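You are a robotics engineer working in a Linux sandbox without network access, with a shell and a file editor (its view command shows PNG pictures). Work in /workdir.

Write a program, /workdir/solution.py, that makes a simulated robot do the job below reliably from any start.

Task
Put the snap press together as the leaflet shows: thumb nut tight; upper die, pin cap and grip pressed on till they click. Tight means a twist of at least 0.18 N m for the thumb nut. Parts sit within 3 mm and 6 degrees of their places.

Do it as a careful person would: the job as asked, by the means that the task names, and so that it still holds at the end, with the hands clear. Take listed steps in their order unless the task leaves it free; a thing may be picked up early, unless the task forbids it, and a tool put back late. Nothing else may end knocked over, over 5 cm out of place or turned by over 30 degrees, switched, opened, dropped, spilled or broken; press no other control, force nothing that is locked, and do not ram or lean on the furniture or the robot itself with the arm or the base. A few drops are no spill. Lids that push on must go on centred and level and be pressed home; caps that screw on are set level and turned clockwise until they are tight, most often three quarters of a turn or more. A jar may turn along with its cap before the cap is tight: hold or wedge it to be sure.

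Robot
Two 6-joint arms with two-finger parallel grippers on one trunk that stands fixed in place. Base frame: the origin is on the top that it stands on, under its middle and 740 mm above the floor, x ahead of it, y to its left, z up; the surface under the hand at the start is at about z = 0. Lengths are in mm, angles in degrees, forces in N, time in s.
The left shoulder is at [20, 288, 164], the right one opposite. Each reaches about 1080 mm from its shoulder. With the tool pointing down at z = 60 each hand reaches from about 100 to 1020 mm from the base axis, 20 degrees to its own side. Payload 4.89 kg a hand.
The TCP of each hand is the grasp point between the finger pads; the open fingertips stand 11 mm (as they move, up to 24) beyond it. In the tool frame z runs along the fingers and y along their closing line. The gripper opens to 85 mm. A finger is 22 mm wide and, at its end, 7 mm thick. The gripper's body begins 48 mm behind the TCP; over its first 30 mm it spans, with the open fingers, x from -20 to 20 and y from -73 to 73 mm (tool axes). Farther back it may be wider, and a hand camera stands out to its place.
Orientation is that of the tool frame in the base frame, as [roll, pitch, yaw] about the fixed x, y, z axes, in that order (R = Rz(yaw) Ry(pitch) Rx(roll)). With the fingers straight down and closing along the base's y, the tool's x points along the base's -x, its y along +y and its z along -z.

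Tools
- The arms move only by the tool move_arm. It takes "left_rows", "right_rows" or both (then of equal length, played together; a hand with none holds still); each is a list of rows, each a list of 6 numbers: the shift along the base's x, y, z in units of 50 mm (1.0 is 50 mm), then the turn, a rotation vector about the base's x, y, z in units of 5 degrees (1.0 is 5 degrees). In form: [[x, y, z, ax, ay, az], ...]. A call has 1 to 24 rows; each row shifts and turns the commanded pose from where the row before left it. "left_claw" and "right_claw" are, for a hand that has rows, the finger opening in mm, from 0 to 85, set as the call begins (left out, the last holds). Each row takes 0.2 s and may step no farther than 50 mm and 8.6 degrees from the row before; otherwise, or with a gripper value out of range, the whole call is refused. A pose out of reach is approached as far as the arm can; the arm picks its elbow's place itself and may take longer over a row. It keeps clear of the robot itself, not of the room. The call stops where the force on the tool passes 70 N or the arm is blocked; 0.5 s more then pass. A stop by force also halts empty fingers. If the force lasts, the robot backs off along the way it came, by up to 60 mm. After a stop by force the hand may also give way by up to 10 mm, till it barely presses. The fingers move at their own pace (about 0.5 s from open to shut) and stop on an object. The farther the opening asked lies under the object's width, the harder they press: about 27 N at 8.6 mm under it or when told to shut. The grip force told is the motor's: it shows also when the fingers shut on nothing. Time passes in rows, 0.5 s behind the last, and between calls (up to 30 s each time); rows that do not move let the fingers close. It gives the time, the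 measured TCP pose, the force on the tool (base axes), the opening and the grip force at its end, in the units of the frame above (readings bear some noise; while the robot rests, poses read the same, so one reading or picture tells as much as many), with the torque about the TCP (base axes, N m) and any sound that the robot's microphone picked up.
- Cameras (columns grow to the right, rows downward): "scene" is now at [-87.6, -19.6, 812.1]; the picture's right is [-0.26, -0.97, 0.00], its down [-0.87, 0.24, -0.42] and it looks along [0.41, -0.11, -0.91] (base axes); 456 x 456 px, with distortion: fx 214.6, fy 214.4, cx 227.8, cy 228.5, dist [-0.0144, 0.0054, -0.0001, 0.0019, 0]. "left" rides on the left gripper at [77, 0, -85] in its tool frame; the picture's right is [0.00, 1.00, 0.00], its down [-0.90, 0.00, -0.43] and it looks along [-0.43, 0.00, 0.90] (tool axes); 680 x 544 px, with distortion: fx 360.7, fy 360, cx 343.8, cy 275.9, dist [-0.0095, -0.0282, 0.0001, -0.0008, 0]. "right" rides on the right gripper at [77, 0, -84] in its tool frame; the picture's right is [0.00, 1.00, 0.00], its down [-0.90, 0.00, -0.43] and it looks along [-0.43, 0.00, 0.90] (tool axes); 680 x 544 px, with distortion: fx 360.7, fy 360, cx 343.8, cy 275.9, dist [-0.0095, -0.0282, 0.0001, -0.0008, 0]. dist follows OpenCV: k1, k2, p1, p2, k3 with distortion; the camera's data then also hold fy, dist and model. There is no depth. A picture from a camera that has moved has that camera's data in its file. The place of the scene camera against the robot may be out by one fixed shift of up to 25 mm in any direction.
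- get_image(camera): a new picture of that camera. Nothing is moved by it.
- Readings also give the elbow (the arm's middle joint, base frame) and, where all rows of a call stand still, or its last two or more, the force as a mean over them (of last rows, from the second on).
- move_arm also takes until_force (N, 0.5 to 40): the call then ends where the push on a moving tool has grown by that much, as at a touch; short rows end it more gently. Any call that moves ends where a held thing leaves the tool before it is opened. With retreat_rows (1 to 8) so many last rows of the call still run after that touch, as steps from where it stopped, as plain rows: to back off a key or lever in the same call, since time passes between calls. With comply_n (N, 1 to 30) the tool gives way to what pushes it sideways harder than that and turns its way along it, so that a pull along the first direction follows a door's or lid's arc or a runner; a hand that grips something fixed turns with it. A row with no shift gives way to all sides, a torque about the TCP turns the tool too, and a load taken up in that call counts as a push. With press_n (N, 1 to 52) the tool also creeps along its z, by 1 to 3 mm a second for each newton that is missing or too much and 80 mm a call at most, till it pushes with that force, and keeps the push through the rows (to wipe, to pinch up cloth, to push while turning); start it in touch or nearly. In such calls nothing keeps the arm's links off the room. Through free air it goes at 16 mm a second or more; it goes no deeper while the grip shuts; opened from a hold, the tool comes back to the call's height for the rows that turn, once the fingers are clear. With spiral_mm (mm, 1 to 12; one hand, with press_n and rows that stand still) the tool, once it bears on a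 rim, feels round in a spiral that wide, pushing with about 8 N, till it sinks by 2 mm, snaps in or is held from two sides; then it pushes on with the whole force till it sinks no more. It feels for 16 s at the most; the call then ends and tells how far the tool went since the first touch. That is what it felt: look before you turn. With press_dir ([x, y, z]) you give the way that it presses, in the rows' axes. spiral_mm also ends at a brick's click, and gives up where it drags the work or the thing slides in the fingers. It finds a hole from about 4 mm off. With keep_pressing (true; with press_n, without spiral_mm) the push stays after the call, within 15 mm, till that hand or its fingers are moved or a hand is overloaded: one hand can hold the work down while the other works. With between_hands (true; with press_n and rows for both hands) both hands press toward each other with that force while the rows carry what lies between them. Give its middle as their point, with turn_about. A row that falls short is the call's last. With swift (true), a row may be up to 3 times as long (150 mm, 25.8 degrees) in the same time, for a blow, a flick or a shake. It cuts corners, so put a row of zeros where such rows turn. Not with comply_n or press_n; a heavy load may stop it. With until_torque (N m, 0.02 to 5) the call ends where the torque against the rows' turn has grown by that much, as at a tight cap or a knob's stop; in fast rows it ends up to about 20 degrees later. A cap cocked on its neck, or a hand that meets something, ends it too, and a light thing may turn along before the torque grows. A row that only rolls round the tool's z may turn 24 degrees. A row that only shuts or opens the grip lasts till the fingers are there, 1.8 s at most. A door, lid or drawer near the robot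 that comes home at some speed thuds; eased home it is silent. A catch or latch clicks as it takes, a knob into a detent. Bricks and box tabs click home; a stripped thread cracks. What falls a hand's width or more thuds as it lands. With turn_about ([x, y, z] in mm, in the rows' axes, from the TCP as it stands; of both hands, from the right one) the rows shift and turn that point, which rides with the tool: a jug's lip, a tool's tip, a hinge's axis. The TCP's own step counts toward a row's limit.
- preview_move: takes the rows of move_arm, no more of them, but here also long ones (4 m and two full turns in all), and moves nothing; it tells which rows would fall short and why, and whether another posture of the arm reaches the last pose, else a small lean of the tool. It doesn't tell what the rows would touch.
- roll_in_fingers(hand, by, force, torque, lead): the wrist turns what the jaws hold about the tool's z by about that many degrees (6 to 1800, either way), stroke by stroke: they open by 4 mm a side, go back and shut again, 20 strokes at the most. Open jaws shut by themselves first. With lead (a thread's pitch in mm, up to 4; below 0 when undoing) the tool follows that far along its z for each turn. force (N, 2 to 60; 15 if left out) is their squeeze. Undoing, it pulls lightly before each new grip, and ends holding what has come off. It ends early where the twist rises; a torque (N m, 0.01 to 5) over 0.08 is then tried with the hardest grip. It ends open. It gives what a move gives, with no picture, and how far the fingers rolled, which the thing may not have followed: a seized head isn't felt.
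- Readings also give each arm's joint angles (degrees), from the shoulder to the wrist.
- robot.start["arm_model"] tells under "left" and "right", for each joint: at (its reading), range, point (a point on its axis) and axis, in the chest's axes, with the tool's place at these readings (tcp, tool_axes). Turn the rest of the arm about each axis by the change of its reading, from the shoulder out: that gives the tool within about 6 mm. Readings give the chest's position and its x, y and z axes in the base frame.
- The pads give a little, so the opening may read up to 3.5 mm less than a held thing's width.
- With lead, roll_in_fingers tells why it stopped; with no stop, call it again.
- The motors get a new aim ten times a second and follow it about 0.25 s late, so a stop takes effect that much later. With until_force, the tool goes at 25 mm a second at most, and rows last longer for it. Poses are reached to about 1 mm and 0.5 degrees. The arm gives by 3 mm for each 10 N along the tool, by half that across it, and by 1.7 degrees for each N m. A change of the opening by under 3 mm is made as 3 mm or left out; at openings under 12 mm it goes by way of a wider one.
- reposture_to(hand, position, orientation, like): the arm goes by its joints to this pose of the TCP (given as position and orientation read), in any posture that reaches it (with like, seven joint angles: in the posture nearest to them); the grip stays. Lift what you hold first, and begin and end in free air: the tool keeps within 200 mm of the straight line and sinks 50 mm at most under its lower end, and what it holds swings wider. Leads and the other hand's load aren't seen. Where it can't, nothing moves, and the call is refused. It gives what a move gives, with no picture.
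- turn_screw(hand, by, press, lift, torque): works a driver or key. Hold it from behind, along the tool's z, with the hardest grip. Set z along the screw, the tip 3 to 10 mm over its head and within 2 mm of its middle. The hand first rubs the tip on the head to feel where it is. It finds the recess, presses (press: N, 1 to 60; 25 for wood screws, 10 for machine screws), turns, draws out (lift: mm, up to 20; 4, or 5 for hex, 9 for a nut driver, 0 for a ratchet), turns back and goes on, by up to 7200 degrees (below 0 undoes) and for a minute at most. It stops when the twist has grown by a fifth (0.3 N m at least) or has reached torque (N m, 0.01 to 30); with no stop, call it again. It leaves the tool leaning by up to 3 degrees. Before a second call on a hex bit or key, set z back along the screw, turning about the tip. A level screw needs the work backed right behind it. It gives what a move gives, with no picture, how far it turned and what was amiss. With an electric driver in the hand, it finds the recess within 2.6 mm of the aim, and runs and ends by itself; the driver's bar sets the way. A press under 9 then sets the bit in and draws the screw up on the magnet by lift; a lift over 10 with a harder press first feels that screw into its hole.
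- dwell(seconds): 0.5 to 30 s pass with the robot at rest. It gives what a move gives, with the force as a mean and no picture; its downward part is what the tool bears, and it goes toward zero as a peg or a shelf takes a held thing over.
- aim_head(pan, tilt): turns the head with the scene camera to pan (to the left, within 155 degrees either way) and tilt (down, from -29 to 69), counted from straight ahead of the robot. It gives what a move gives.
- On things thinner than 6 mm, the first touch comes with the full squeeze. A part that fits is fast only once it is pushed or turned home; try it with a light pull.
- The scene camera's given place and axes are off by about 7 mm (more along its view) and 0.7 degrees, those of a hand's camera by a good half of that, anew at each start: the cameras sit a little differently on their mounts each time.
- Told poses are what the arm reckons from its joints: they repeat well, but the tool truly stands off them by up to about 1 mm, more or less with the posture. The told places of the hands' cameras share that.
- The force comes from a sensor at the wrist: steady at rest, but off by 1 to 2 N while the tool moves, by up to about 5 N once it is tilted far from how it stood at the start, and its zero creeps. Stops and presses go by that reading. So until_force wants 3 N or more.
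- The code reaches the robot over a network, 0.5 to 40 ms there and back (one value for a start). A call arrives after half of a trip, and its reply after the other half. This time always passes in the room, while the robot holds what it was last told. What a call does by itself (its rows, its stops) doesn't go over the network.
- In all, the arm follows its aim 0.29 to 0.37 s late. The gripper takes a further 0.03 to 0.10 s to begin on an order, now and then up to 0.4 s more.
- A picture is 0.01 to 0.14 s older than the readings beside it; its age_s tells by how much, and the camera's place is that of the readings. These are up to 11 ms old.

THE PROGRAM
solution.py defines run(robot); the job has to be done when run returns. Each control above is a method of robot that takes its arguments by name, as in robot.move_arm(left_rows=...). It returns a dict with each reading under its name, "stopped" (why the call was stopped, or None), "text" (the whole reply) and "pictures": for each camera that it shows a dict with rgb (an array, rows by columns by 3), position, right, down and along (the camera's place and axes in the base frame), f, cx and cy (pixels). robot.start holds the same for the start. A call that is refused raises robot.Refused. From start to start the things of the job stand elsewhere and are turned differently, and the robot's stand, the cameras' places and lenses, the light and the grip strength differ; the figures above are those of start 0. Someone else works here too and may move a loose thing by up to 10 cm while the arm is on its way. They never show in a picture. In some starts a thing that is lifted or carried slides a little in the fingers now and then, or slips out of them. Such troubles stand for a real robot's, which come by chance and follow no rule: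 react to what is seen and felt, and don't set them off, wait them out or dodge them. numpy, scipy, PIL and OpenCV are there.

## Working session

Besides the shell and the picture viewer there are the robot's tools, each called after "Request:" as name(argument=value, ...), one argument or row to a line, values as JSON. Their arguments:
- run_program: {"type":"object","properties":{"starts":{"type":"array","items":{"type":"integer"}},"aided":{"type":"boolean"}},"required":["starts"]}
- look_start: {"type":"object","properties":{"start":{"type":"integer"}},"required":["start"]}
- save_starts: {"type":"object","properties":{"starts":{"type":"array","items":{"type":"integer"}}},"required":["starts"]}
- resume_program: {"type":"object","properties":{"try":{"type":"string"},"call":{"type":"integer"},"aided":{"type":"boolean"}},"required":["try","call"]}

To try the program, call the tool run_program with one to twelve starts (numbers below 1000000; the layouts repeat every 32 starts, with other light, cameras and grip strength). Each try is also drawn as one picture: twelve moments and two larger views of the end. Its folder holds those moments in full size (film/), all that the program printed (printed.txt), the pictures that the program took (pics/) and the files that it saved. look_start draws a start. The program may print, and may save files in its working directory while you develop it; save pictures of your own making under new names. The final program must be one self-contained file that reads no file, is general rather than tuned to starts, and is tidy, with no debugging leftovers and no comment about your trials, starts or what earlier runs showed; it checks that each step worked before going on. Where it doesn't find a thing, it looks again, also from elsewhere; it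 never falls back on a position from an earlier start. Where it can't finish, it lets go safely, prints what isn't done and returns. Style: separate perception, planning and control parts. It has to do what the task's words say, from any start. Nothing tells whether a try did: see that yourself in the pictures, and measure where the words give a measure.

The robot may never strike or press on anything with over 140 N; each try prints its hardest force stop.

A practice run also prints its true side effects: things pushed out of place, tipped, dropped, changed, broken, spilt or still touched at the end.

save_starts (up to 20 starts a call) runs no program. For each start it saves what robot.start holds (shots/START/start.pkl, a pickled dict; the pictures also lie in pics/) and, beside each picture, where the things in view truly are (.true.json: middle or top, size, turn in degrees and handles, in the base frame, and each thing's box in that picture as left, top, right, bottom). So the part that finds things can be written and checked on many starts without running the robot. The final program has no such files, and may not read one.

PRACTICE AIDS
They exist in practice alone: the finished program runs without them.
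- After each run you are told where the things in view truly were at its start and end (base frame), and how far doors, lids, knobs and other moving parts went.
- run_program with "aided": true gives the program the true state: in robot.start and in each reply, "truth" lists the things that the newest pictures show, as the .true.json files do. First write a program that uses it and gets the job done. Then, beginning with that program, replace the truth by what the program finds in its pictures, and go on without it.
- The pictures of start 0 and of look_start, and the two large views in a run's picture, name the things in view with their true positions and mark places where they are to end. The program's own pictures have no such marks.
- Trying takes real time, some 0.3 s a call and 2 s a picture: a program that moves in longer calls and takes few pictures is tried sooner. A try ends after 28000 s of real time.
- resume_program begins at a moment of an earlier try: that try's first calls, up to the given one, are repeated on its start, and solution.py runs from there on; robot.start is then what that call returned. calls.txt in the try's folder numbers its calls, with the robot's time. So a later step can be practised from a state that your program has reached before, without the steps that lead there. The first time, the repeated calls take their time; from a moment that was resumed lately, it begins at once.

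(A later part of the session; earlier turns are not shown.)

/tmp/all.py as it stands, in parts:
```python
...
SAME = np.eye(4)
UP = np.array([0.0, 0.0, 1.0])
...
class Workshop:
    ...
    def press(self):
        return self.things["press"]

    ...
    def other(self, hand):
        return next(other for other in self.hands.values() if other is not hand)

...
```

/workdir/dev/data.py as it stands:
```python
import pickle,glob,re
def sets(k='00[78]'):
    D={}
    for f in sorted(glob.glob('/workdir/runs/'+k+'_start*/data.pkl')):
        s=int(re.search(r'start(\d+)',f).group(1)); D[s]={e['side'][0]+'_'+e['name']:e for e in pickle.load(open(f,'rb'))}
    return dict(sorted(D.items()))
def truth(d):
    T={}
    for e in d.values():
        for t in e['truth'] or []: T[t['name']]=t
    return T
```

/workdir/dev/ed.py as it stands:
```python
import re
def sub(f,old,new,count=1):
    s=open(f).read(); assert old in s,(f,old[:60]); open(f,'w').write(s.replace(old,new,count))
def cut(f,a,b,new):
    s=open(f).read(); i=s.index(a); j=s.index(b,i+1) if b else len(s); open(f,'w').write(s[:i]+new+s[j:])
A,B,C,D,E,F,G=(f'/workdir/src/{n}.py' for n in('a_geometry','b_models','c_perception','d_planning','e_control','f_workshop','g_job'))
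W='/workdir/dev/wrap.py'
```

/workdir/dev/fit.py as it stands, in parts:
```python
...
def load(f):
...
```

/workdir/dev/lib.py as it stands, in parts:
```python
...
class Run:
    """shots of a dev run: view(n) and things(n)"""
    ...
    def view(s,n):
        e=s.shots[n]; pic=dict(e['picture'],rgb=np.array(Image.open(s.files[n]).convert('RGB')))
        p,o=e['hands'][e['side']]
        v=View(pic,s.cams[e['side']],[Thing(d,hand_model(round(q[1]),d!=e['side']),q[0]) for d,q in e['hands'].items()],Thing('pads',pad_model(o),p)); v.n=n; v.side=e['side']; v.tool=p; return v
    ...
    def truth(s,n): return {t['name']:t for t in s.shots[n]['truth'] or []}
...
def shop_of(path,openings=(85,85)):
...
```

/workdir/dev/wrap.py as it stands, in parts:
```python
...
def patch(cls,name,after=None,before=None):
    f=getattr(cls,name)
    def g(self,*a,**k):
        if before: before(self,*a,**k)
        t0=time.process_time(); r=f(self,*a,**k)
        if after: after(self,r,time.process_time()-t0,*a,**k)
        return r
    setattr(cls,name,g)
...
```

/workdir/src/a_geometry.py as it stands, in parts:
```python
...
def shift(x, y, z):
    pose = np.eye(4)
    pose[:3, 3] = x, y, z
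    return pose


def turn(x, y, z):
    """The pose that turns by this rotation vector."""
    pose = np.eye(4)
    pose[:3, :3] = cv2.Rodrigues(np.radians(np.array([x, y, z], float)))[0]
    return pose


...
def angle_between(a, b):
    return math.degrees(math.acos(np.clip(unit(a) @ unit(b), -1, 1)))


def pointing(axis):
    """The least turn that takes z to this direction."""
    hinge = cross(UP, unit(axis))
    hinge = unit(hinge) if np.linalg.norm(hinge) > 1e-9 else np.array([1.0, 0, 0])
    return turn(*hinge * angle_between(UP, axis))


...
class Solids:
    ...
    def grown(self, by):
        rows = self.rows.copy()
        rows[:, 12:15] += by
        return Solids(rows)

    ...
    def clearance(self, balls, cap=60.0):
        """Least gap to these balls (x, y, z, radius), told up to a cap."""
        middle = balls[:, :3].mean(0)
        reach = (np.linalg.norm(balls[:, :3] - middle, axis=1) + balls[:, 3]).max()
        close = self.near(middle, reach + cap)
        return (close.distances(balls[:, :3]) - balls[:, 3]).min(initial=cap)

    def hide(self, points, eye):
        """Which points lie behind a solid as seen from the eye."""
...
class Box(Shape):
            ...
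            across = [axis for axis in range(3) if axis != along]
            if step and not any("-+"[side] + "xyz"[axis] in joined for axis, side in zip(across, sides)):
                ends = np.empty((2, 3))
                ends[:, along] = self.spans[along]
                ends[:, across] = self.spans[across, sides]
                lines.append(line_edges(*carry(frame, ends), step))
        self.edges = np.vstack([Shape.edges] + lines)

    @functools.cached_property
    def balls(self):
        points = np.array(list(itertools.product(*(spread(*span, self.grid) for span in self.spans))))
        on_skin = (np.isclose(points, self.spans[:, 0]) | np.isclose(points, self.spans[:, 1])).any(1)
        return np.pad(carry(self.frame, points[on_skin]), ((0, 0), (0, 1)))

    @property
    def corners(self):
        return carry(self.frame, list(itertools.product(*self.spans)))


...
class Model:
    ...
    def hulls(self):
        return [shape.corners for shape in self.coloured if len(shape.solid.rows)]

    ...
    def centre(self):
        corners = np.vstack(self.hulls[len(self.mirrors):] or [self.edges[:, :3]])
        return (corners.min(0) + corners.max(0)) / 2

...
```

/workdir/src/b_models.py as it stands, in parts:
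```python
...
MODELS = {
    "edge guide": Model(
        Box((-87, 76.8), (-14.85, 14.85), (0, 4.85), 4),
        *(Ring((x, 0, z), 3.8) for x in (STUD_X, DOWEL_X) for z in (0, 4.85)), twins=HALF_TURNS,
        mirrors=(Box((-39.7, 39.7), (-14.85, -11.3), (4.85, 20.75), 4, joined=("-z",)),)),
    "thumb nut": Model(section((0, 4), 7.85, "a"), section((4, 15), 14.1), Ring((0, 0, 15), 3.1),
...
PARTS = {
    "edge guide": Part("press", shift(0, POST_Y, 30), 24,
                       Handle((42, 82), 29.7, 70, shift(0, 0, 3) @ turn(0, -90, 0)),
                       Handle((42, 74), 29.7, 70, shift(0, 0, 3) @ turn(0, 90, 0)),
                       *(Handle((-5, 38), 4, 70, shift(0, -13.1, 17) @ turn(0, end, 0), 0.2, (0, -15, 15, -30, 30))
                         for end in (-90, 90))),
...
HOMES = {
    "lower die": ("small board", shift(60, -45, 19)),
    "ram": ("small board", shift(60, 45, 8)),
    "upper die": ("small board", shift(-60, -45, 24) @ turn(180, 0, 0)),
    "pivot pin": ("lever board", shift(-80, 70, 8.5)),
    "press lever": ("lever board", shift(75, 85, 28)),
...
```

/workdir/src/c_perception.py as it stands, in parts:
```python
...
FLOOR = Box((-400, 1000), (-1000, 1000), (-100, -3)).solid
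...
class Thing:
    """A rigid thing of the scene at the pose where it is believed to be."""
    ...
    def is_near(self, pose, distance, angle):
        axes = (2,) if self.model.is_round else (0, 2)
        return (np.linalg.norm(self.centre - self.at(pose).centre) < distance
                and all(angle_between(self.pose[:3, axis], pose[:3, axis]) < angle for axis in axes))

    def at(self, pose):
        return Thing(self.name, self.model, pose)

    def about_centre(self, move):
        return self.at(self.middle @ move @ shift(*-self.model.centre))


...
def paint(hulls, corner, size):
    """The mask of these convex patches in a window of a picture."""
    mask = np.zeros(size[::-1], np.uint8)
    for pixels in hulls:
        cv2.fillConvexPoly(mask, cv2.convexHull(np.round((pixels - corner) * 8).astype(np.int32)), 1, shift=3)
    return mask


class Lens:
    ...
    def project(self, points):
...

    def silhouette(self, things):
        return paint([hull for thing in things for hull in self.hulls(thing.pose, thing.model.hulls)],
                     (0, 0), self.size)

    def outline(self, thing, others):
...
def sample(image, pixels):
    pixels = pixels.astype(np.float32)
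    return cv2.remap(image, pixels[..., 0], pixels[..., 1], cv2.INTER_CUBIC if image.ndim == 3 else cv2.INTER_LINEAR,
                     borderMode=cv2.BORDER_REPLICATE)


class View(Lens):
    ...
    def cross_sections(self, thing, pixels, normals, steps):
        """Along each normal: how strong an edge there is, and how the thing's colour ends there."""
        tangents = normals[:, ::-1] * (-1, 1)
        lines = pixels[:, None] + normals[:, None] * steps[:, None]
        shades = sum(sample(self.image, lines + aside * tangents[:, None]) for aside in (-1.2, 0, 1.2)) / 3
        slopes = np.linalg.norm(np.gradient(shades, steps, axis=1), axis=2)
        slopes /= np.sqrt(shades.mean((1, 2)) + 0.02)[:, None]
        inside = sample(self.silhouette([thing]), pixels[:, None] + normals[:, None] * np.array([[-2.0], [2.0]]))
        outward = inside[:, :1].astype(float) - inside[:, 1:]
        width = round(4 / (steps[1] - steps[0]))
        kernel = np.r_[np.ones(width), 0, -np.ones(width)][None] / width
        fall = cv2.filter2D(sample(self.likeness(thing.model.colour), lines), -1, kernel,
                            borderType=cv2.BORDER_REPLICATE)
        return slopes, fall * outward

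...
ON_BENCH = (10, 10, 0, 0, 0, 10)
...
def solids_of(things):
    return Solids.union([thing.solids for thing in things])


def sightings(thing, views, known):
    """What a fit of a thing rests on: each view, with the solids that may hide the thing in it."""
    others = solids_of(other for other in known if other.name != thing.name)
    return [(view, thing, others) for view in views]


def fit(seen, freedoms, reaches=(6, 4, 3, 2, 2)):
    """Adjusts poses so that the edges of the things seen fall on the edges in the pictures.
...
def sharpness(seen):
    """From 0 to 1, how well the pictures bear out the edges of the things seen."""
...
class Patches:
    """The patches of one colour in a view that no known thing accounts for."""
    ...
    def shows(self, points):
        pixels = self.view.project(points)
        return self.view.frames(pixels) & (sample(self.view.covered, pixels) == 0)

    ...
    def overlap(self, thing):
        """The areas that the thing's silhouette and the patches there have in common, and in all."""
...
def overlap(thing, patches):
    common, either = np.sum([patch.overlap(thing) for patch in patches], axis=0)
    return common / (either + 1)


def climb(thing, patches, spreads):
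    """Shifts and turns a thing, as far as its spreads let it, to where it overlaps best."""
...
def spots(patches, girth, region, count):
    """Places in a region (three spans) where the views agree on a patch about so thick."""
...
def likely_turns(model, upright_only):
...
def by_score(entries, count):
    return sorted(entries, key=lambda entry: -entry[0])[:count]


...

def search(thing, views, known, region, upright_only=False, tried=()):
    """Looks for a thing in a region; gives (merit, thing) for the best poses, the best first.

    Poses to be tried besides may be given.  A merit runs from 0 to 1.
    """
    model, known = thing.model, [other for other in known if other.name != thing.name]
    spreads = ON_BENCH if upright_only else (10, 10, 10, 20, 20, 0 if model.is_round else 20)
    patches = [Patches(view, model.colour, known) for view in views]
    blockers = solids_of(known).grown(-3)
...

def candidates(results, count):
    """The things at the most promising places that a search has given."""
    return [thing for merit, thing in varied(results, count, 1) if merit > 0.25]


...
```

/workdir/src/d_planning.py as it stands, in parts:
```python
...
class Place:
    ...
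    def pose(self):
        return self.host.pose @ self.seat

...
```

```bash
cd /workdir && cat > /tmp/lay.py <<'E'
import json,glob
for s in range(32):
    T={}
    for f in glob.glob(f'/workdir/shots/{s}/pics/*.true.json'):
        d=json.load(open(f)); d=d if isinstance(d,list) else d.get('things',d)
        for t in d: T[t['name']]=t
    y0=T['press frame']['centre'][1]
    def q(n):
        t=T.get(n)
        return f"({t['centre'][0]:.0f},{t['centre'][1]-y0:.0f},{t['centre'][2]:.0f}) y{t.get('yaw',0):.0f} t{t.get('tilt',0):.0f}" if t else '-'
    print(s,f'{y0:.0f}','G',q('edge guide'),'N',q('thumb nut'),'B',q('guide bushing'),'S',q('return spring'),'C',q('pin cap'),'Gr',q('lever grip'))
E
python3 /tmp/lay.py
```

```text
0 -120 G (302,-237,26) y177 t38 N (216,240,8) y79 t0 B (331,321,27) y-11 t0 S (429,137,10) y0 t90 C - Gr -
1 -20 G (344,-289,29) y-1 t0 N (373,362,8) y115 t0 B (222,232,19) y-85 t0 S (457,251,12) y-81 t82 C (303,-228,15) y-22 t0 Gr (252,-427,12) y-123 t89
2 -70 G (339,-287,29) y-5 t0 N (263,329,16) y-97 t0 B (357,245,27) y20 t0 S (365,138,13) y97 t0 C (280,-275,15) y-1 t0 Gr (277,-333,20) y-156 t89
3 30 G (369,-277,24) y176 t25 N (333,232,16) y122 t0 B - S (345,167,21) y-155 t0 C (270,-273,15) y42 t0 Gr (373,-397,19) y46 t87
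4 30 G (334,-339,26) y-9 t9 N - B (285,363,19) y-128 t0 S (254,144,13) y107 t0 C (260,-275,15) y90 t0 Gr (259,-398,16) y-152 t96
5 30 G (357,-286,29) y2 t0 N (216,369,8) y38 t0 B (257,228,27) y147 t0 S (301,175,21) y13 t0 C (313,-288,15) y156 t0 Gr (316,-429,12) y115 t89
6 -20 G (376,-280,29) y-4 t0 N (228,290,12) y64 t45 B (339,357,19) y-150 t0 S (454,177,10) y-85 t90 C (259,-362,15) y89 t0 Gr (319,-401,17) y-20 t98
7 30 G (340,-280,29) y0 t0 N (352,345,8) y26 t0 B (204,328,13) y-121 t79 S (372,142,13) y-99 t0 C (251,-251,15) y-132 t0 Gr (314,-431,12) y-85 t89
8 -20 G (367,-239,29) y-175 t0 N (281,356,8) y-124 t0 B (355,244,27) y116 t0 S (252,146,13) y-102 t0 C (314,-379,15) y-104 t0 Gr (361,-408,12) y-92 t89
9 -120 G (340,-280,29) y0 t0 N (224,349,8) y-159 t0 B (340,368,19) y-43 t0 S (338,174,21) y-177 t0 C (281,-372,15) y86 t0 Gr (280,-312,20) y5 t89
10 -20 G (330,-291,29) y-7 t0 N (286,237,16) y139 t0 B (355,364,19) y-139 t0 S (449,272,10) y-94 t90 C (282,-284,15) y150 t0 Gr (329,-432,12) y-125 t89
11 -70 G (379,-296,25) y-1 t31 N (239,241,16) y-54 t0 B (259,350,19) y-45 t0 S (420,137,13) y-24 t0 C (264,-312,15) y159 t0 Gr (309,-254,20) y3 t89
12 30 G (308,-220,25) y170 t37 N (249,241,16) y41 t0 B (303,361,19) y-155 t0 S (434,142,13) y-141 t0 C (301,-408,7) y81 t0 Gr (251,-425,12) y89 t89
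13 -120 G (344,-288,29) y-5 t0 N (311,340,9) y-137 t14 B (241,293,27) y-135 t0 S (443,334,13) y-123 t0 C - Gr (336,-449,12) y53 t89
14 30 G (360,-261,29) y-12 t0 N (280,324,16) y58 t0 B (353,248,27) y-157 t0 S (395,348,10) y-179 t90 C (260,-275,15) y90 t0 Gr (296,-343,20) y166 t89
15 30 G (340,-280,29) y0 t0 N (232,355,8) y-105 t0 B (215,293,19) y28 t0 S (356,196,21) y-106 t0 C - Gr -
16 30 G (334,-274,29) y3 t0 N (305,313,16) y-50 t0 B - S (377,130,10) y-9 t90 C (289,-306,15) y-1 t0 Gr (281,-430,12) y64 t89
17 -70 G (339,-278,29) y-1 t0 N (267,339,9) y-138 t14 B (335,322,27) y-158 t0 S (430,142,13) y-49 t0 C (268,-247,15) y67 t0 Gr (346,-403,17) y-29 t81
18 30 G (339,-405,15) y100 t10 N (216,314,8) y127 t0 B (309,283,27) y13 t0 S (303,209,21) y-77 t0 C (333,-264,15) y49 t0 Gr (299,-320,20) y34 t89
19 30 G (345,-292,29) y-5 t0 N (288,348,8) y51 t0 B - S (415,128,10) y-1 t90 C (286,-357,15) y-88 t0 Gr (319,-420,16) y-33 t82
20 30 G (326,-258,29) y175 t0 N (237,276,16) y161 t0 B (323,258,27) y157 t0 S (421,251,21) y-5 t0 C (253,-244,15) y-7 t0 Gr (354,-435,12) y104 t89
21 -120 G (340,-270,29) y7 t0 N (301,335,12) y-180 t46 B (228,357,19) y157 t0 S (431,350,10) y-26 t90 C (300,-280,15) y8 t0 Gr (311,-390,17) y-167 t80
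22 30 G (340,-280,29) y0 t0 N (287,361,8) y118 t0 B (289,278,27) y100 t0 S (415,126,10) y2 t90 C (362,-399,7) y-51 t0 Gr (284,-367,20) y93 t89
23 30 G (343,-293,29) y-22 t0 N (262,265,16) y-63 t0 B (200,324,13) y92 t79 S (444,286,10) y91 t90 C (260,-278,15) y93 t0 Gr (263,-348,44) y93 t0
24 -70 G (352,-269,29) y176 t0 N (365,360,8) y-1 t0 B (235,354,19) y-23 t0 S (351,163,21) y-20 t0 C (286,-309,15) y-143 t0 Gr (364,-454,12) y106 t89
25 30 G (340,-280,29) y0 t0 N (328,370,8) y121 t0 B - S (345,144,13) y175 t0 C - Gr (275,-378,19) y141 t87
26 30 G (340,-280,29) y0 t0 N (222,369,8) y18 t0 B (306,239,27) y-92 t0 S (309,171,21) y-86 t0 C (390,-382,15) y114 t0 Gr (274,-415,15) y171 t96
27 -20 G (340,-280,29) y0 t0 N (242,273,16) y122 t0 B (348,322,27) y90 t0 S (448,235,10) y92 t90 C (281,-306,15) y-41 t0 Gr (305,-397,17) y-175 t98
28 -20 G (340,-280,29) y0 t0 N (255,339,10) y12 t33 B (341,232,27) y121 t0 S (428,153,10) y7 t90 C (295,-321,15) y-19 t0 Gr -
29 -70 G (340,-280,29) y0 t0 N (349,340,9) y-152 t14 B (248,368,19) y-140 t0 S (264,164,21) y-23 t0 C (385,-336,15) y-3 t0 Gr (262,-248,20) y54 t89
30 30 G (363,-346,26) y-17 t9 N (249,317,16) y-14 t0 B (295,262,27) y-24 t0 S (427,231,21) y105 t0 C (284,-316,15) y-7 t0 Gr (254,-376,19) y-165 t90
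31 30 G (363,-354,24) y-4 t9 N (283,368,8) y-30 t0 B (260,300,27) y59 t0 S (381,338,13) y98 t0 C (253,-288,15) y-12 t0 Gr (290,-366,20) y87 t89
```

```bash
cd /workdir && OMP_NUM_THREADS=1 python3 /tmp/t33.py; nproc
```

```text
29.7 83.27072189551379
[[ 260.87   34.69   29.6 ]
 [ 334.78  261.05   22.4 ]
 [ 356.96 -354.96   22.4 ]
 [ 390.22   34.69   29.6 ]
 [ 475.22  279.61    8.  ]
 [ 371.74 -210.23   15.2 ]
 [ 371.74 -195.39   22.4 ]
 [ 371.74 -180.55   22.4 ]
 [ 371.74 -362.38   22.4 ]
 [ 393.91 -377.23   22.4 ]
 [ 334.78  275.9     8.  ]
 [ 345.87  197.97   22.4 ]
 [ 364.35 -314.14   15.2 ]
 [ 478.91  398.36    8.  ]
 [ 342.17  480.     15.2 ]
 [ 356.96 -340.12   36.8 ]]
25 86 [31, 28, 8, 24] 0.5494716 0.35213473 0.612347 [ 367.01 -246.22   19.82] climb 0.6595578 [ 369.52 -247.04    8.97] [ 0.79 -0.05  0.62]
25 266 [31, 28, 8, 24] 0.5069231 0.28801712 0.4812676 [ 367.33 -244.51   32.26] climb 0.55187374 [ 367.37 -246.89   21.05] [-0.84  0.06  0.54]
-25 86 [31, 28, 8, 24] 0.5139121 0.30155405 0.48932552 [ 367.55 -244.43   31.91] climb 0.6128328 [ 369.77 -247.05   14.46] [-0.91  0.06  0.4 ]
-25 266 [31, 28, 8, 24] 0.6085455 0.4766846 0.6840974 [ 367.97 -246.24   16.67] climb 0.72185194 [ 368.23 -246.95   14.46] [ 0.61 -0.04  0.79]
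0.5 [480.98 351.12   3.99] [-0.01 -1.    0.01] [-0.28  0.01  0.96]
0.5 [481.39 351.05   1.43] [0.01 1.   0.  ] [ 0.1  -0.    0.99]
0.5 [480.28 350.96   5.99] [-0.01 -1.   -0.01] [-0.27 -0.01  0.96]
0.49 [480.25 350.94   6.04] [-0.01 -1.   -0.01] [-0.27 -0.01  0.96]
0.49 [480.69 350.88   4.07] [ 0.02  1.   -0.01] [-0.03  0.01  1.  ]
0.49 [480.66 350.85   4.13] [ 0.01  1.   -0.01] [-0.03  0.01  1.  ]
0.49 [480.66 350.77   4.15] [ 0.02  1.   -0.01] [-0.04  0.01  1.  ]
0.48 [480.42 350.91   5.14] [-0.01 -1.    0.  ] [-0.11  0.    0.99]
0.48 [480.83 350.95   3.55] [-0.02 -1.    0.01] [0.   0.01 1.  ]
0.43 [478.97 350.66   8.25] [-0.    1.    0.02] [-0.41 -0.01  0.91]
11.889684200286865
2
```

```bash
cd /workdir && cat > /tmp/t40.py <<'E'
exec(open('/workdir/dev/lib.py').read())
R=Run('038_start3'); ns=[n for n in sorted(R.shots) if n<=40]; V={n:R.view(n) for n in ns}
job,shop=shop_of(R.dir+'/state40.pkl'); M=MODELS['edge guide']
known=[t for t in shop.known if t.name in('press','press board','leaflet','small board','lever board') or t.name in HOMES]
print(ns)
ims=[]
for n in (8,24,28,31):
    v=V[n]; P=Patches(v,'grey',known); c=v.project(np.array([[369,-247,20.]]))[0].astype(int)
    x0,y0=np.clip(c-150,0,v.size-300)
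    a=(255*np.clip(v.image,0,1)**.8).astype(np.uint8)[y0:y0+300,x0:x0+300]; b=np.dstack([(P.map*255).astype(np.uint8)]*3)[y0:y0+300,x0:x0+300]
    ims+= [cv2.resize(np.vstack([a,b]),None,fx=1.4,fy=1.4)]
Image.fromarray(np.hstack(ims)).save('/tmp/o.png')
E
OMP_NUM_THREADS=1 python3 /tmp/t40.py
```

```text
[5, 8, 12, 15, 18, 21, 24, 28, 31, 34, 37, 40]
```

View /tmp/o.png

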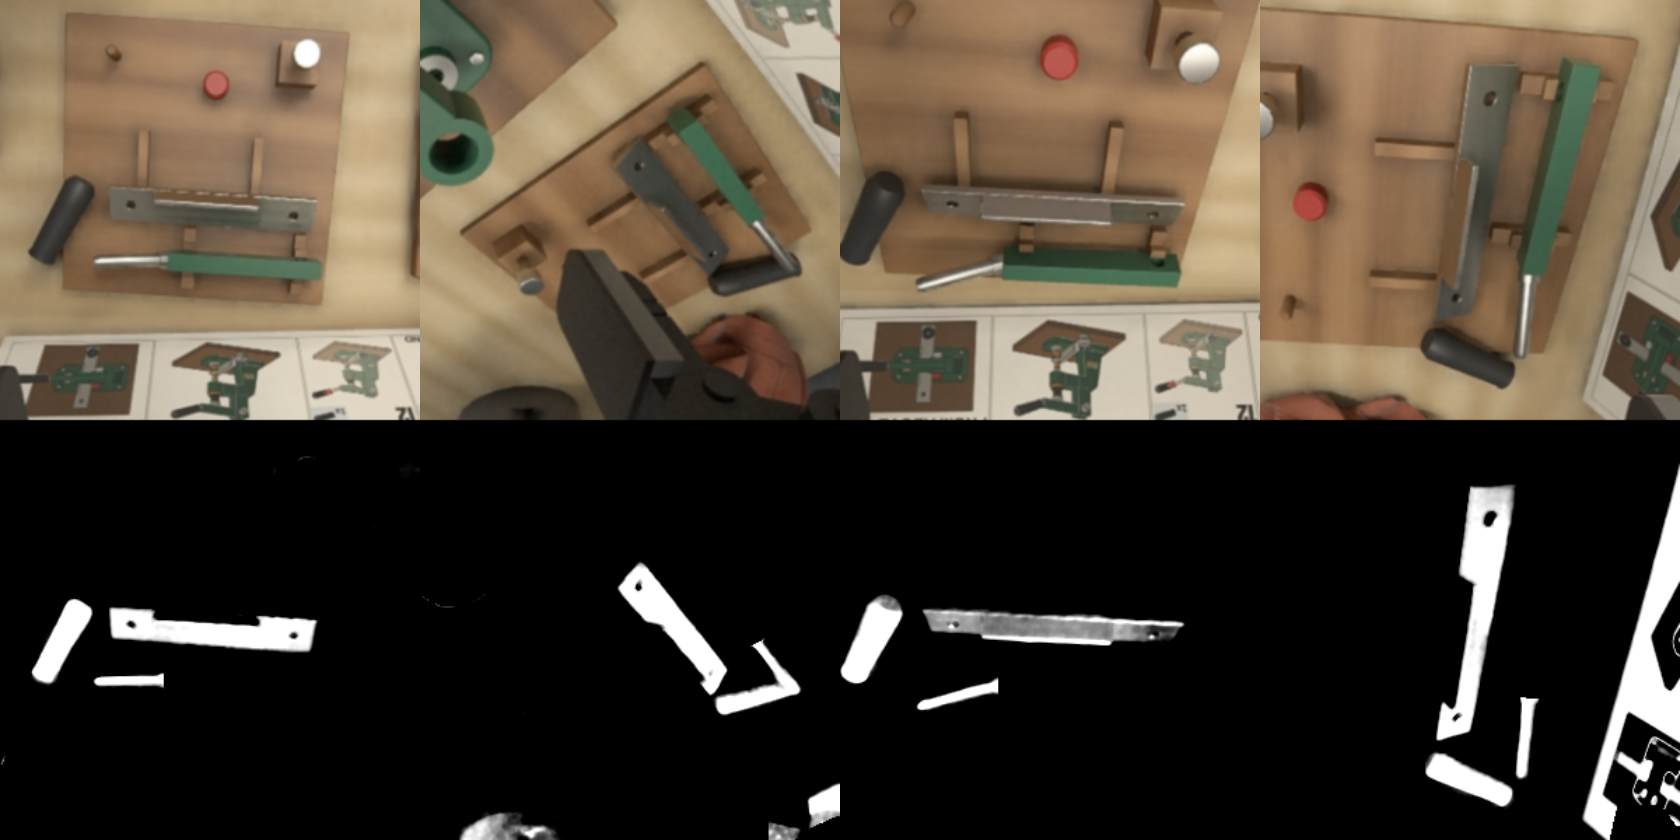

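```bash
cd /workdir && cat > /tmp/t41.py <<'E'
exec(open('/workdir/dev/lib.py').read())
R=Run('038_start3'); ns=[n for n in sorted(R.shots) if n<=40]; V=[R.view(n) for n in ns]
job,shop=shop_of(R.dir+'/state40.pkl'); M=MODELS['edge guide']
known=[t for t in shop.known if t.name in('press','press board','leaflet','small board','lever board') or t.name in HOMES]
reg=((150,490),(30-500,30+450),(8,44))
_v=varied
def varied(e,c,cr):
    r=_v(e,c,cr); print('varied',c,cr,len(e))
    for x in (by_score(e,99) if c==9 else r): print('  ',round(x[0],2),x[1].centre,x[1].pose[:3,0],x[1].pose[:3,2],[p.view.n for p in x[2]] if len(x)>2 else '')
    return r
R_=search(Thing('edge guide',M,SAME),V,known,reg)
for m,th in R_:
    if th.centre[1]<-200 and m>.3: print(round(m,2),th.centre,th.pose[:3,0],th.pose[:3,2])
E
OMP_NUM_THREADS=1 python3 /tmp/t41.py
```

```text
varied 9 3 30
   0.7 [483.96 352.09  -0.37] [ 0.06  1.   -0.08] [0.07 0.08 0.99] [15, 12, 5, 37]
   0.7 [478.91 351.1    8.  ] [0. 1. 0.] [ 0.06 -0.    1.  ] [15, 12, 5, 37]
   0.7 [478.91 351.1    8.  ] [0. 1. 0.] [ 0.21 -0.    0.98] [15, 12, 5, 37]
   0.69 [345.11 556.36  15.84] [-0.09  0.99  0.14] [ 0.22 -0.11  0.97] [12, 15, 5, 40]
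   0.69 [349.48 552.58  10.98] [0. 1. 0.] [ 0.27 -0.    0.96] [12, 15, 5, 40]
   0.68 [350.99 547.95   3.28] [ 0.03  0.98 -0.17] [0.14 0.16 0.98] [12, 15, 5, 40]
   0.65 [ 369.81 -246.73   10.72] [-0.05  0.99  0.12] [0.96 0.01 0.29] [31, 28, 34, 8]
   0.64 [471.44 296.32  40.21] [ 0.3  -0.15 -0.94] [0.56 0.83 0.04] [15, 12, 40, 5]
   0.63 [ 370.97 -243.81   10.17] [-0.07  0.99  0.1 ] [0.94 0.03 0.33] [31, 28, 34, 8]
   0.62 [474.37 292.26  27.48] [ 0.27 -0.2  -0.94] [0.7  0.71 0.05] [15, 12, 40, 5]
   0.6 [ 371.01 -247.43    9.36] [0.01 1.   0.09] [ 0.99  0.   -0.16] [31, 28, 34, 8]
   0.6 [ 371.74 -247.37   10.14] [0.01 0.99 0.13] [ 0.99  0.01 -0.12] [31, 28, 34, 8]
   0.6 [ 371.13 -248.83   10.15] [0.01 1.   0.09] [ 0.99  0.   -0.16] [31, 28, 34, 8]
   0.57 [472.61 288.53  17.07] [ 0.17  0.3  -0.94] [0.86 0.42 0.29] [15, 12, 40, 5]
   0.55 [ 365.45 -281.89   13.98] [ 0.15  0.98 -0.16] [ 0.97 -0.18 -0.15] [28, 31, 8, 18]
   0.54 [ 364.34 -278.34   23.15] [ 0.18  0.96 -0.2 ] [ 0.98 -0.2  -0.07] [28, 31, 8, 18]
   0.53 [ 359.46 -275.69   26.43] [ 0.18  0.98 -0.13] [ 0.98 -0.16  0.15] [28, 31, 8, 18]
   0.53 [ 369.41 -285.4     9.57] [ 0.17  0.97 -0.16] [ 0.98 -0.18 -0.06] [28, 31, 8, 18]
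   0.53 [ 365.42 -282.     17.02] [ 0.11  0.99 -0.  ] [ 0.95 -0.1   0.29] [28, 31, 8, 18]
   0.52 [ 399.25 -386.07    4.13] [-0.65  0.58  0.49] [ 0.28  0.78 -0.55] [28, 31, 8, 18]
   0.5 [ 402.47 -386.64   14.8 ] [-0.74  0.6   0.3 ] [ 0.45  0.77 -0.45] [28, 31, 8, 18]
   0.48 [ 418.15 -383.28   26.81] [-0.91  0.42  0.01] [-0.23 -0.53  0.81] [28, 31, 8, 18]
   0.47 [ 378.15 -199.82  -12.18] [ 0.18 -0.12 -0.98] [-0.52  0.83 -0.2 ] [31, 28, 34, 8]
   0.46 [ 378.23 -199.71  -12.18] [ 0.18 -0.12 -0.98] [-0.48  0.86 -0.2 ] [31, 28, 34, 8]
   0.46 [ 417.15 -387.61   24.52] [-0.87  0.5   0.  ] [-0.29 -0.5   0.82] [28, 31, 8, 18]
   0.45 [ 364.06 -363.42   -2.5 ] [ 0.2  -0.24 -0.95] [0.85 0.52 0.05] [28, 31, 8, 18]
   0.44 [ 367.49 -366.89  -10.37] [ 0.13 -0.24 -0.96] [ 0.77  0.64 -0.05] [28, 31, 8, 18]
   0.43 [ 358.81 -359.22   -2.29] [ 0.1  -0.19 -0.98] [0.95 0.3  0.04] [28, 31, 8, 18]
   0.42 [ 373.43 -373.67  -28.58] [ 0.04 -0.19 -0.98] [ 0.58  0.81 -0.13] [28, 31, 8, 18]
   0.41 [ 376.85 -370.89  -28.48] [ 0.08 -0.13 -0.99] [ 0.73  0.69 -0.03] [28, 31, 8, 18]
varied 2 1 9
   0.7 [483.96 352.09  -0.37] [ 0.06  1.   -0.08] [0.07 0.08 0.99] [15, 12, 5, 37]
   0.69 [345.11 556.36  15.84] [-0.09  0.99  0.14] [ 0.22 -0.11  0.97] [12, 15, 5, 40]
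0.36 [ 371.76 -244.9    12.32] [ 0.02 -1.   -0.  ] [0.83 0.01 0.56]
0.36 [ 364.87 -246.66   19.44] [-0.02  0.99  0.12] [0.99 0.   0.16]
0.34 [ 365.21 -246.09   18.93] [-0.03  0.99  0.13] [0.99 0.   0.17]
0.33 [ 367.5  -245.05   18.77] [ 0.03 -1.   -0.09] [ 0.92 -0.01  0.38]
0.31 [ 368.84 -245.29   20.56] [ 0.04 -1.   -0.05] [-0.92 -0.02 -0.38]
```

```bash
cd /workdir && for d in runs/*; do if [ -f $d/shots.pkl ]; then echo -n "$(basename $d):$(ls $d/pics/*.png | wc -l):$(ls $d/state*.pkl 2>/dev/null | wc -l) "; fi; done; echo; head -30 runs/038_start3/log.txt | cut -c1-200; du -sh runs; df -h /workdir | tail -1
```

```text
010_start35:13:0 010_start5:13:0 011_start35:14:1 011_start5:15:1 012_start35:19:1 012_start5:23:3 013_start5:10:4 014_start5:0:0 015_start5:0:0 016_start5:0:0 017_start5:6:1 018_start5:0:0 019_start5:1:0 020_start5:10:0 021_start5:25:8 022_start5:7:0 023_start5:11:1 024_start5:33:7 025_start5:3:3 026_start5:10:2 027_start5:4:4 028_start5:8:2 029_start5:3:3 030_start5:0:0 031_start5:15:5 032_start5:0:0 033_start5:8:2 034_start5:10:2 035_start5:14:5 036_start5:4:0 037_start5:24:8 038_start0:50:8 038_start1:132:28 038_start3:52:8 038_start4:44:7 038_start6:135:28 038_start7:82:15 
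#8 t8   search 0.66 press c[326.78  49.31 106.65] ax[-0. -0.  1.] err[-3.22 19.31  8.65] tilt 0 2s
#40 t51   calib 0.61 press c[330.51  41.58 106.65] ax[-0. -0.  1.] err[ 0.51 11.58  8.65] tilt 0 [-4.47  4.82 -3.63  0.01  0.13 -0.07] [-1.85  0.92 17.62  0.24  0.58  0.12]
#40 t51   search 0.71 leaflet c[ 544.94 -213.18  131.41] ax[ 0. -0.  1.] err[-24.06   2.82  -1.59] tilt 0 4s
#40 t51   search 0.69 small board c[329.96 276.31  14.85] ax[ 0. -0.  1.] err[-0.04  1.31 -0.15] tilt 0 8s
#40 t51   search 0.65 lever board c[ 333.68 -255.64   14.85] ax[-0. -0.  1.] err[ 1.68  0.36 -0.15] tilt 0 12s
#40 t51   search 0.50 edge guide c[482.07 351.01   9.43] ax[ 0.1  -0.    0.99] err[113.07 598.01 -14.57] tilt 25 9s
#40 t51   search 0.69 lever grip c[ 374.85 -365.24   19.73] ax[-0.84  0.53  0.06] err[1.85 1.76 0.73] tilt 87 9s
#40 t51   search 0.66 guide bushing c[219.71 359.7   17.89] ax[-0. -0.  1.] err[ 0.71  0.7  -1.11] tilt 0 6s
#40 t51   search 0.65 return spring c[345.36 198.1   20.25] ax[ 0. -0.  1.] err[ 0.36  1.1  -0.75] tilt 0 5s
#40 t51   search 0.73 thumb nut c[333.56 263.02  15.05] ax[ 0. -0.  1.] err[ 0.56  1.02 -0.95] tilt 0 6s
#40 t51   search 0.68 pin cap c[ 272.07 -241.92   15.25] ax[-0. -0.  1.] err[2.07 1.08 0.25] tilt 0 6s
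#40 t51 == state survey
#46 t88   search 0.40 edge guide c[481.81 351.02   6.16] ax[0.04 0.   1.  ] err[112.81 598.02 -17.84] tilt 25 2s
#52 t96   search 0.48 edge guide c[481.32 349.15   6.07] ax[-0.04  0.01  1.  ] err[112.32 596.15 -17.93] tilt 25 2s
#52 t96   plan none 17s
#52 t96 TROUBLE edge guide : there is no way to take the edge guide @ ['mount', 'fetch'] l:[474.2 379.2 122.6] h-74 t25 camdn o85.3 F[-1.2  1.2 -0.2] r:[337.5  28.  255.6] h139 t10 camdn o85.3 F[-0.3 
#52 t96 == state trouble
#60 t124   search 0.49 edge guide c[481.46 349.31   7.58] ax[-0.04  0.    1.  ] err[112.46 596.31 -16.42] tilt 25 3s
#60 t124   plan none 16s
#60 t124 TROUBLE edge guide : there is no way to take the edge guide @ ['mount', 'fetch'] l:[505.2 259.5  82.1] h105 t40 camup o85.3 F[ 1.3 -2.3 -0.1] r:[337.5  28.  255.6] h139 t10 camdn o85.3 F[-0.3
#60 t124 == state trouble
#69 t152   search 0.49 edge guide c[481.27 349.25   7.24] ax[-0.04 -0.    1.  ] err[112.27 596.25 -16.76] tilt 25 3s
#69 t152   plan none 21s
#69 t152 TROUBLE edge guide : there is no way to take the edge guide @ ['mount', 'fetch'] l:[474.1 377.6 123.6] h-75 t25 camdn o85.3 F[-1.5  1.4  0. ] r:[337.9  18.3 255.8] h139 t10 camdn o85.3 F[-0.2
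#69 t152 == state trouble
#103 t222   press [0.66, 0.62, 0.72, 0.68, 0.63, 0.75] [330.54  30.59   0.43   0.03  -0.     0.1 ] [330.0, 30.0, 98.0]
#103 t222   search 0.71 leaflet c[ 547.27 -215.17  131.41] ax[0. 0. 1.] err[-21.73   0.83  -1.59] tilt 0 3s
#103 t222   search 0.71 small board c[329.85 276.4   14.85] ax[ 0. -0.  1.] err[-0.15  1.4  -0.15] tilt 0 7s
#103 t222   search 0.66 lever board c[ 333.74 -255.89   14.85] ax[-0. -0.  1.] err[ 1.74  0.11 -0.15] tilt 0 11s
#103 t222   search 0.52 edge guide c[481.1  351.6   10.72] ax[-0.08  0.02  1.  ] err[112.1  598.6  -13.28] tilt 25 6s
1.1G	runs
/dev/vda        252G  2.7G   79G   4% /ls: cannot access 'runs/014_start5/pics/*.png': No such file or directory
ls: cannot access 'runs/015_start5/pics/*.png': No such file or directory
ls: cannot access 'runs/016_start5/pics/*.png': No such file or directory
ls: cannot access 'runs/018_start5/pics/*.png': No such file or directory
ls: cannot access 'runs/030_start5/pics/*.png': No such file or directory
ls: cannot access 'runs/032_start5/pics/*.png': No such file or directory
```

```bash
cd /workdir && cat > /tmp/e1.py <<'E'
exec(open('/workdir/dev/ed.py').read())
cut(C,'def search(thing','def candidates','''def look_alikes(thing, patches):
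    """Other poses in which a thing would show much the same silhouette, as (overlap, thing)."""
    model = thing.model
    if model.is_round:
        turns = [pointing(axis) @ twin for axis in (UP, thing.pose[:3, 2] * (1, 1, 0) + 1e-6) for twin in model.twins]
        others = [thing.at(shift(*thing.centre) @ turned @ shift(*-model.centre)) for turned in turns]
    else:
        others = [thing.about_centre(twin @ turn(*roll * model.length_axis))
                  for twin in model.twins for roll in range(-80, 81, 20)]
        others = [other for _, other in by_score(((overlap(other, patches), other) for other in others), 14)]
    return [climb(other, patches, (1, 1, 1)) for other in others]


def search(thing, views, known, region, upright_only=False, tried=()):
    """Looks for a thing in a region; gives (merit, thing) for the best poses, the best first.

    Poses to be tried besides may be given.  A merit runs from 0 to 1.
    """
    model, known = thing.model, [other for other in known if other.name != thing.name]
    spreads = ON_BENCH if upright_only else (10, 10, 10, 20, 20, 0 if model.is_round else 20)
    patches = [Patches(view, model.colour, known) for view in views]
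    blockers = solids_of(known).grown(-3)

    def witnesses(point):
        clear = [patch for patch in patches if patch.shows(point[None, None]).all()
                 and (upright_only or not blockers.hide(point[None] + 5 * UP, patch.view.eye).all())]
        return sorted(clear, key=lambda patch: np.linalg.norm(patch.view.eye - point))[:4] or patches

    def rated(guess, near):
        seen = sightings(guess, [patch.view for patch in near], known)
        stands = model.is_round and guess.is_level and abs(guess.pose[2, 2]) > 0.5
        fit(seen, [(guess, (10, 10, 10, 0, 0, 0) if stands else spreads)], (8, 5, 4, 3, 2))
        stayed = any(guess.is_near(pose, 5, 5) for pose in tried)
        sunk = 0 if upright_only or stayed else -(blockers + FLOOR).clearance(guess.balls, 0)
        askew = 0.25 < abs(guess.pose[2, 2]) < 0.98
        merit = (overlap(guess, near) + 2 * sharpness(seen)) / 3
        return merit - 0.02 * sunk - 0.03 * askew + 0.02 * stands + 0.04 * stayed, guess

    rough, wide = [], np.ptp(region[0]) > 99 and not upright_only
    for spot in spots(patches, model.girth, region, 16 if wide else 8):
        near = witnesses(spot)
        guesses = (thing.at(shift(*spot) @ turned @ shift(*-model.centre))
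                   for turned in likely_turns(model, upright_only))
        rough += by_score(((overlap(guess, near), guess, near) for guess in guesses), 3 if wide else 6)
    climbed = varied([(*climb(guess, near, spreads), near) for _, guess, near in by_score(rough, 30 if wide else 14)],
                     9, 2 if wide else 8)
    starts = [(guess, near) for _, guess, near in climbed]
    starts += [(thing.at(pose), witnesses(thing.at(pose).centre)) for pose in tried]
    results = [rated(guess.about_centre(twin), near) for guess, near in starts for twin in model.twins]
    for _, guess in [] if upright_only else varied(results, 3 if wide else 1, 1):
        near = witnesses(guess.centre)
        results += [rated(other, near) for _, other in look_alikes(guess, near)]
    return by_score(results, len(results))


''')
sub(B,'''    @functools.cached_property
    def centre(self):
        corners = np.vstack(self.hulls[len''','''    @functools.cached_property
    def trim_hulls(self):
        return [shape.corners for shape in self.shapes[len(self.coloured):] if len(shape.solid.rows)]

    @functools.cached_property
    def centre(self):
        corners = np.vstack(self.hulls[len''') if False else None
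sub(A,'''    @functools.cached_property
    def centre(self):
''','''    @functools.cached_property
    def all_hulls(self):
        return [shape.corners for shape in self.shapes if len(shape.solid.rows)]

    @functools.cached_property
    def centre(self):
''')
sub(C,'''    def silhouette(self, things):
        return paint([hull for thing in things for hull in self.hulls(thing.pose, thing.model.hulls)],
                     (0, 0), self.size)
''','''    def silhouette(self, things, trim=True):
        return paint([hull for thing in things
                      for hull in self.hulls(thing.pose, thing.model.all_hulls if trim else thing.model.hulls)],
                     (0, 0), self.size)
''')
sub(C,'''        inside = sample(self.silhouette([thing]), pixels[:, None] + normals[:, None] * np.array([[-2.0], [2.0]]))
''','''        flanks = pixels[:, None] + normals[:, None] * np.array([[-2.0], [2.0]])
        inside = sample(self.silhouette([thing], trim=False), flanks)
''')
E
python3 /tmp/e1.py && cat > /tmp/t42.py <<'E'
exec(open('/workdir/dev/lib.py').read())
TN={'press':'press frame','small board':'small parts board','leaflet':'press leaflet'}
def stock(run,names=None):
    R=Run(run); st=min(glob.glob(R.dir+'/state*.pkl'),key=lambda f:int(re.findall(r'state(\d+)',f)[0])); n0=int(re.findall(r'state(\d+)',st)[0])
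    V=[R.view(n) for n in sorted(R.shots) if n<=n0]; T={}
    for n in sorted(R.shots):
        if n<=n0: T.update(R.truth(n))
    job,shop=shop_of(st); y0=shop.press.pose[1,3]
    known=[t for t in shop.known if t.name in('press','press board','leaflet','small board','lever board') or t.name in HOMES]
    for name in sorted(PARTS,key=lambda n:-MODELS[n].radius):
        if name in HOMES: continue
        t=time.time(); res=search(Thing(name,MODELS[name],SAME),V,known,((150,490),(y0-500,y0+450),(8,44)))
        m,th=res[0]; known.append(th); nxt=[round(x[0],2) for x in varied(res,3,1)[1:]]
        print(run,name,f'{m:.2f}',nxt,'err',th.centre-T[name]['centre'],f"tilt {angle_between(th.pose[:3,2],UP):.0f}/{T[name]['tilt']} {time.time()-t:.0f}s",flush=True)
        if names and name==names: break
if __name__=='__main__':
    for r in sys.argv[2:]: stock(r,sys.argv[1] if sys.argv[1]!='-' else None)
E
export OMP_NUM_THREADS=1; python3 /tmp/t42.py - 038_start3 038_start0 038_start4 > /tmp/a.txt 2>&1 & python3 /tmp/t42.py - 038_start1 038_start6 038_start7 > /tmp/b.txt 2>&1; wait; cat /tmp/a.txt /tmp/b.txt
```

```text
038_start3 edge guide 0.56 [np.float64(0.52), np.float64(0.38)] err [-0.44  1.06 -8.73] tilt 25/25 21s
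038_start3 lever grip 0.69 [np.float64(0.4), np.float64(0.36)] err [1.92 1.8  0.92] tilt 86/87 13s
038_start3 guide bushing 0.66 [] err [ 0.82  0.76 -1.24] tilt 0/0 9s
038_start3 return spring 0.64 [np.float64(0.44), np.float64(0.31)] err [ 0.63  1.11 -0.81] tilt 0/0 6s
038_start3 thumb nut 0.72 [np.float64(0.39), np.float64(0.35)] err [ 0.63  0.97 -0.67] tilt 0/0 6s
038_start3 pin cap 0.68 [np.float64(0.43), np.float64(0.23)] err [2.1  1.08 0.09] tilt 0/0 5s
038_start0 edge guide 0.64 [np.float64(0.51)] err [ 5.57 -0.74 -8.08] tilt 39/38 9s
038_start0 lever grip 0.72 [np.float64(0.39), np.float64(0.34)] err [0.16 0.43 0.45] tilt 87/87 7s
038_start0 guide bushing 0.64 [np.float64(0.03)] err [ 1.45 -0.43  0.03] tilt 0/0 4s
038_start0 return spring 0.56 [np.float64(0.44), np.float64(0.29)] err [-0.09 -0.93  1.71] tilt 97/90 4s
038_start0 thumb nut 0.76 [np.float64(0.4), np.float64(0.39)] err [ 0.58 -0.47  0.07] tilt 0/0 4s
038_start0 pin cap 0.70 [np.float64(0.2)] err [ 0.84 -0.38 -0.42] tilt 0/0 4s
038_start4 edge guide 0.67 [np.float64(0.54), np.float64(0.3)] err [ 2.39  0.99 -5.94] tilt 11/9 10s
038_start4 lever grip 0.67 [np.float64(0.37), np.float64(0.35)] err [ 2.78 -0.35 -0.5 ] tilt 96/96 6s
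038_start4 guide bushing 0.68 [] err [ 1.44 -0.27 -0.32] tilt 0/0 4s
038_start4 return spring 0.68 [np.float64(0.45), np.float64(0.3)] err [0.09 0.42 0.45] tilt 0/0 6s
038_start4 thumb nut 0.76 [np.float64(0.37), np.float64(0.35)] err [ 1.11 -0.24  0.07] tilt 0/0 9s
038_start4 pin cap 0.70 [np.float64(0.22), np.float64(0.2)] err [2.08 0.32 0.13] tilt 0/0 8s
038_start1 edge guide 0.71 [np.float64(0.48)] err [ 2.68 -0.01 -7.55] tilt 2/0 17s
038_start1 lever grip 0.56 [np.float64(0.36), np.float64(0.34)] err [2.85 0.04 1.37] tilt 90/89 13s
038_start1 guide bushing 0.66 [] err [ 1.7   0.21 -0.44] tilt 0/0 7s
038_start1 return spring 0.54 [np.float64(0.49)] err [ 1.29 -1.03 -1.04] tilt 94/82 6s
038_start1 thumb nut 0.73 [np.float64(0.38), np.float64(0.34)] err [ 1.11 -1.07 -1.18] tilt 0/0 6s
038_start1 pin cap 0.64 [np.float64(0.27), np.float64(-0.1)] err [0.9  0.78 1.21] tilt 0/0 7s
038_start6 edge guide 0.69 [np.float64(0.49), np.float64(0.37)] err [-1.5   1.75 -8.27] tilt 1/0 11s
038_start6 lever grip 0.62 [np.float64(0.42), np.float64(0.4)] err [-1.45  2.28  0.99] tilt 100/98 7s
038_start6 guide bushing 0.64 [] err [-1.59  0.08  0.24] tilt 0/0 4s
038_start6 return spring 0.59 [np.float64(0.55), np.float64(0.34)] err [-1.97  0.55  1.92] tilt 87/90 4s
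038_start6 thumb nut 0.64 [np.float64(0.38), np.float64(0.37)] err [-0.48 -0.24  0.7 ] tilt 44/45 5s
038_start6 pin cap 0.62 [np.float64(0.25), np.float64(-0.2)] err [-0.97  1.85  0.21] tilt 0/0 4s
038_start7 edge guide 0.69 [np.float64(0.49), np.float64(0.37)] err [ 0.49 -0.34 -7.42] tilt 2/0 10s
038_start7 lever grip 0.60 [np.float64(0.34), np.float64(0.33)] err [ 0.62  0.29 -0.38] tilt 90/89 6s
038_start7 guide bushing 0.63 [] err [ 0.39  1.05 -0.26] tilt 78/79 4s
038_start7 return spring 0.58 [np.float64(0.33), np.float64(0.29)] err [-0.77  0.8  -0.5 ] tilt 0/0 4s
038_start7 thumb nut 0.67 [np.float64(0.35), np.float64(0.34)] err [ 0.67  0.72 -1.66] tilt 0/0 9s
038_start7 pin cap 0.59 [np.float64(0.23)] err [ 0.28 -0.01 -0.81] tilt 0/0 8s
```

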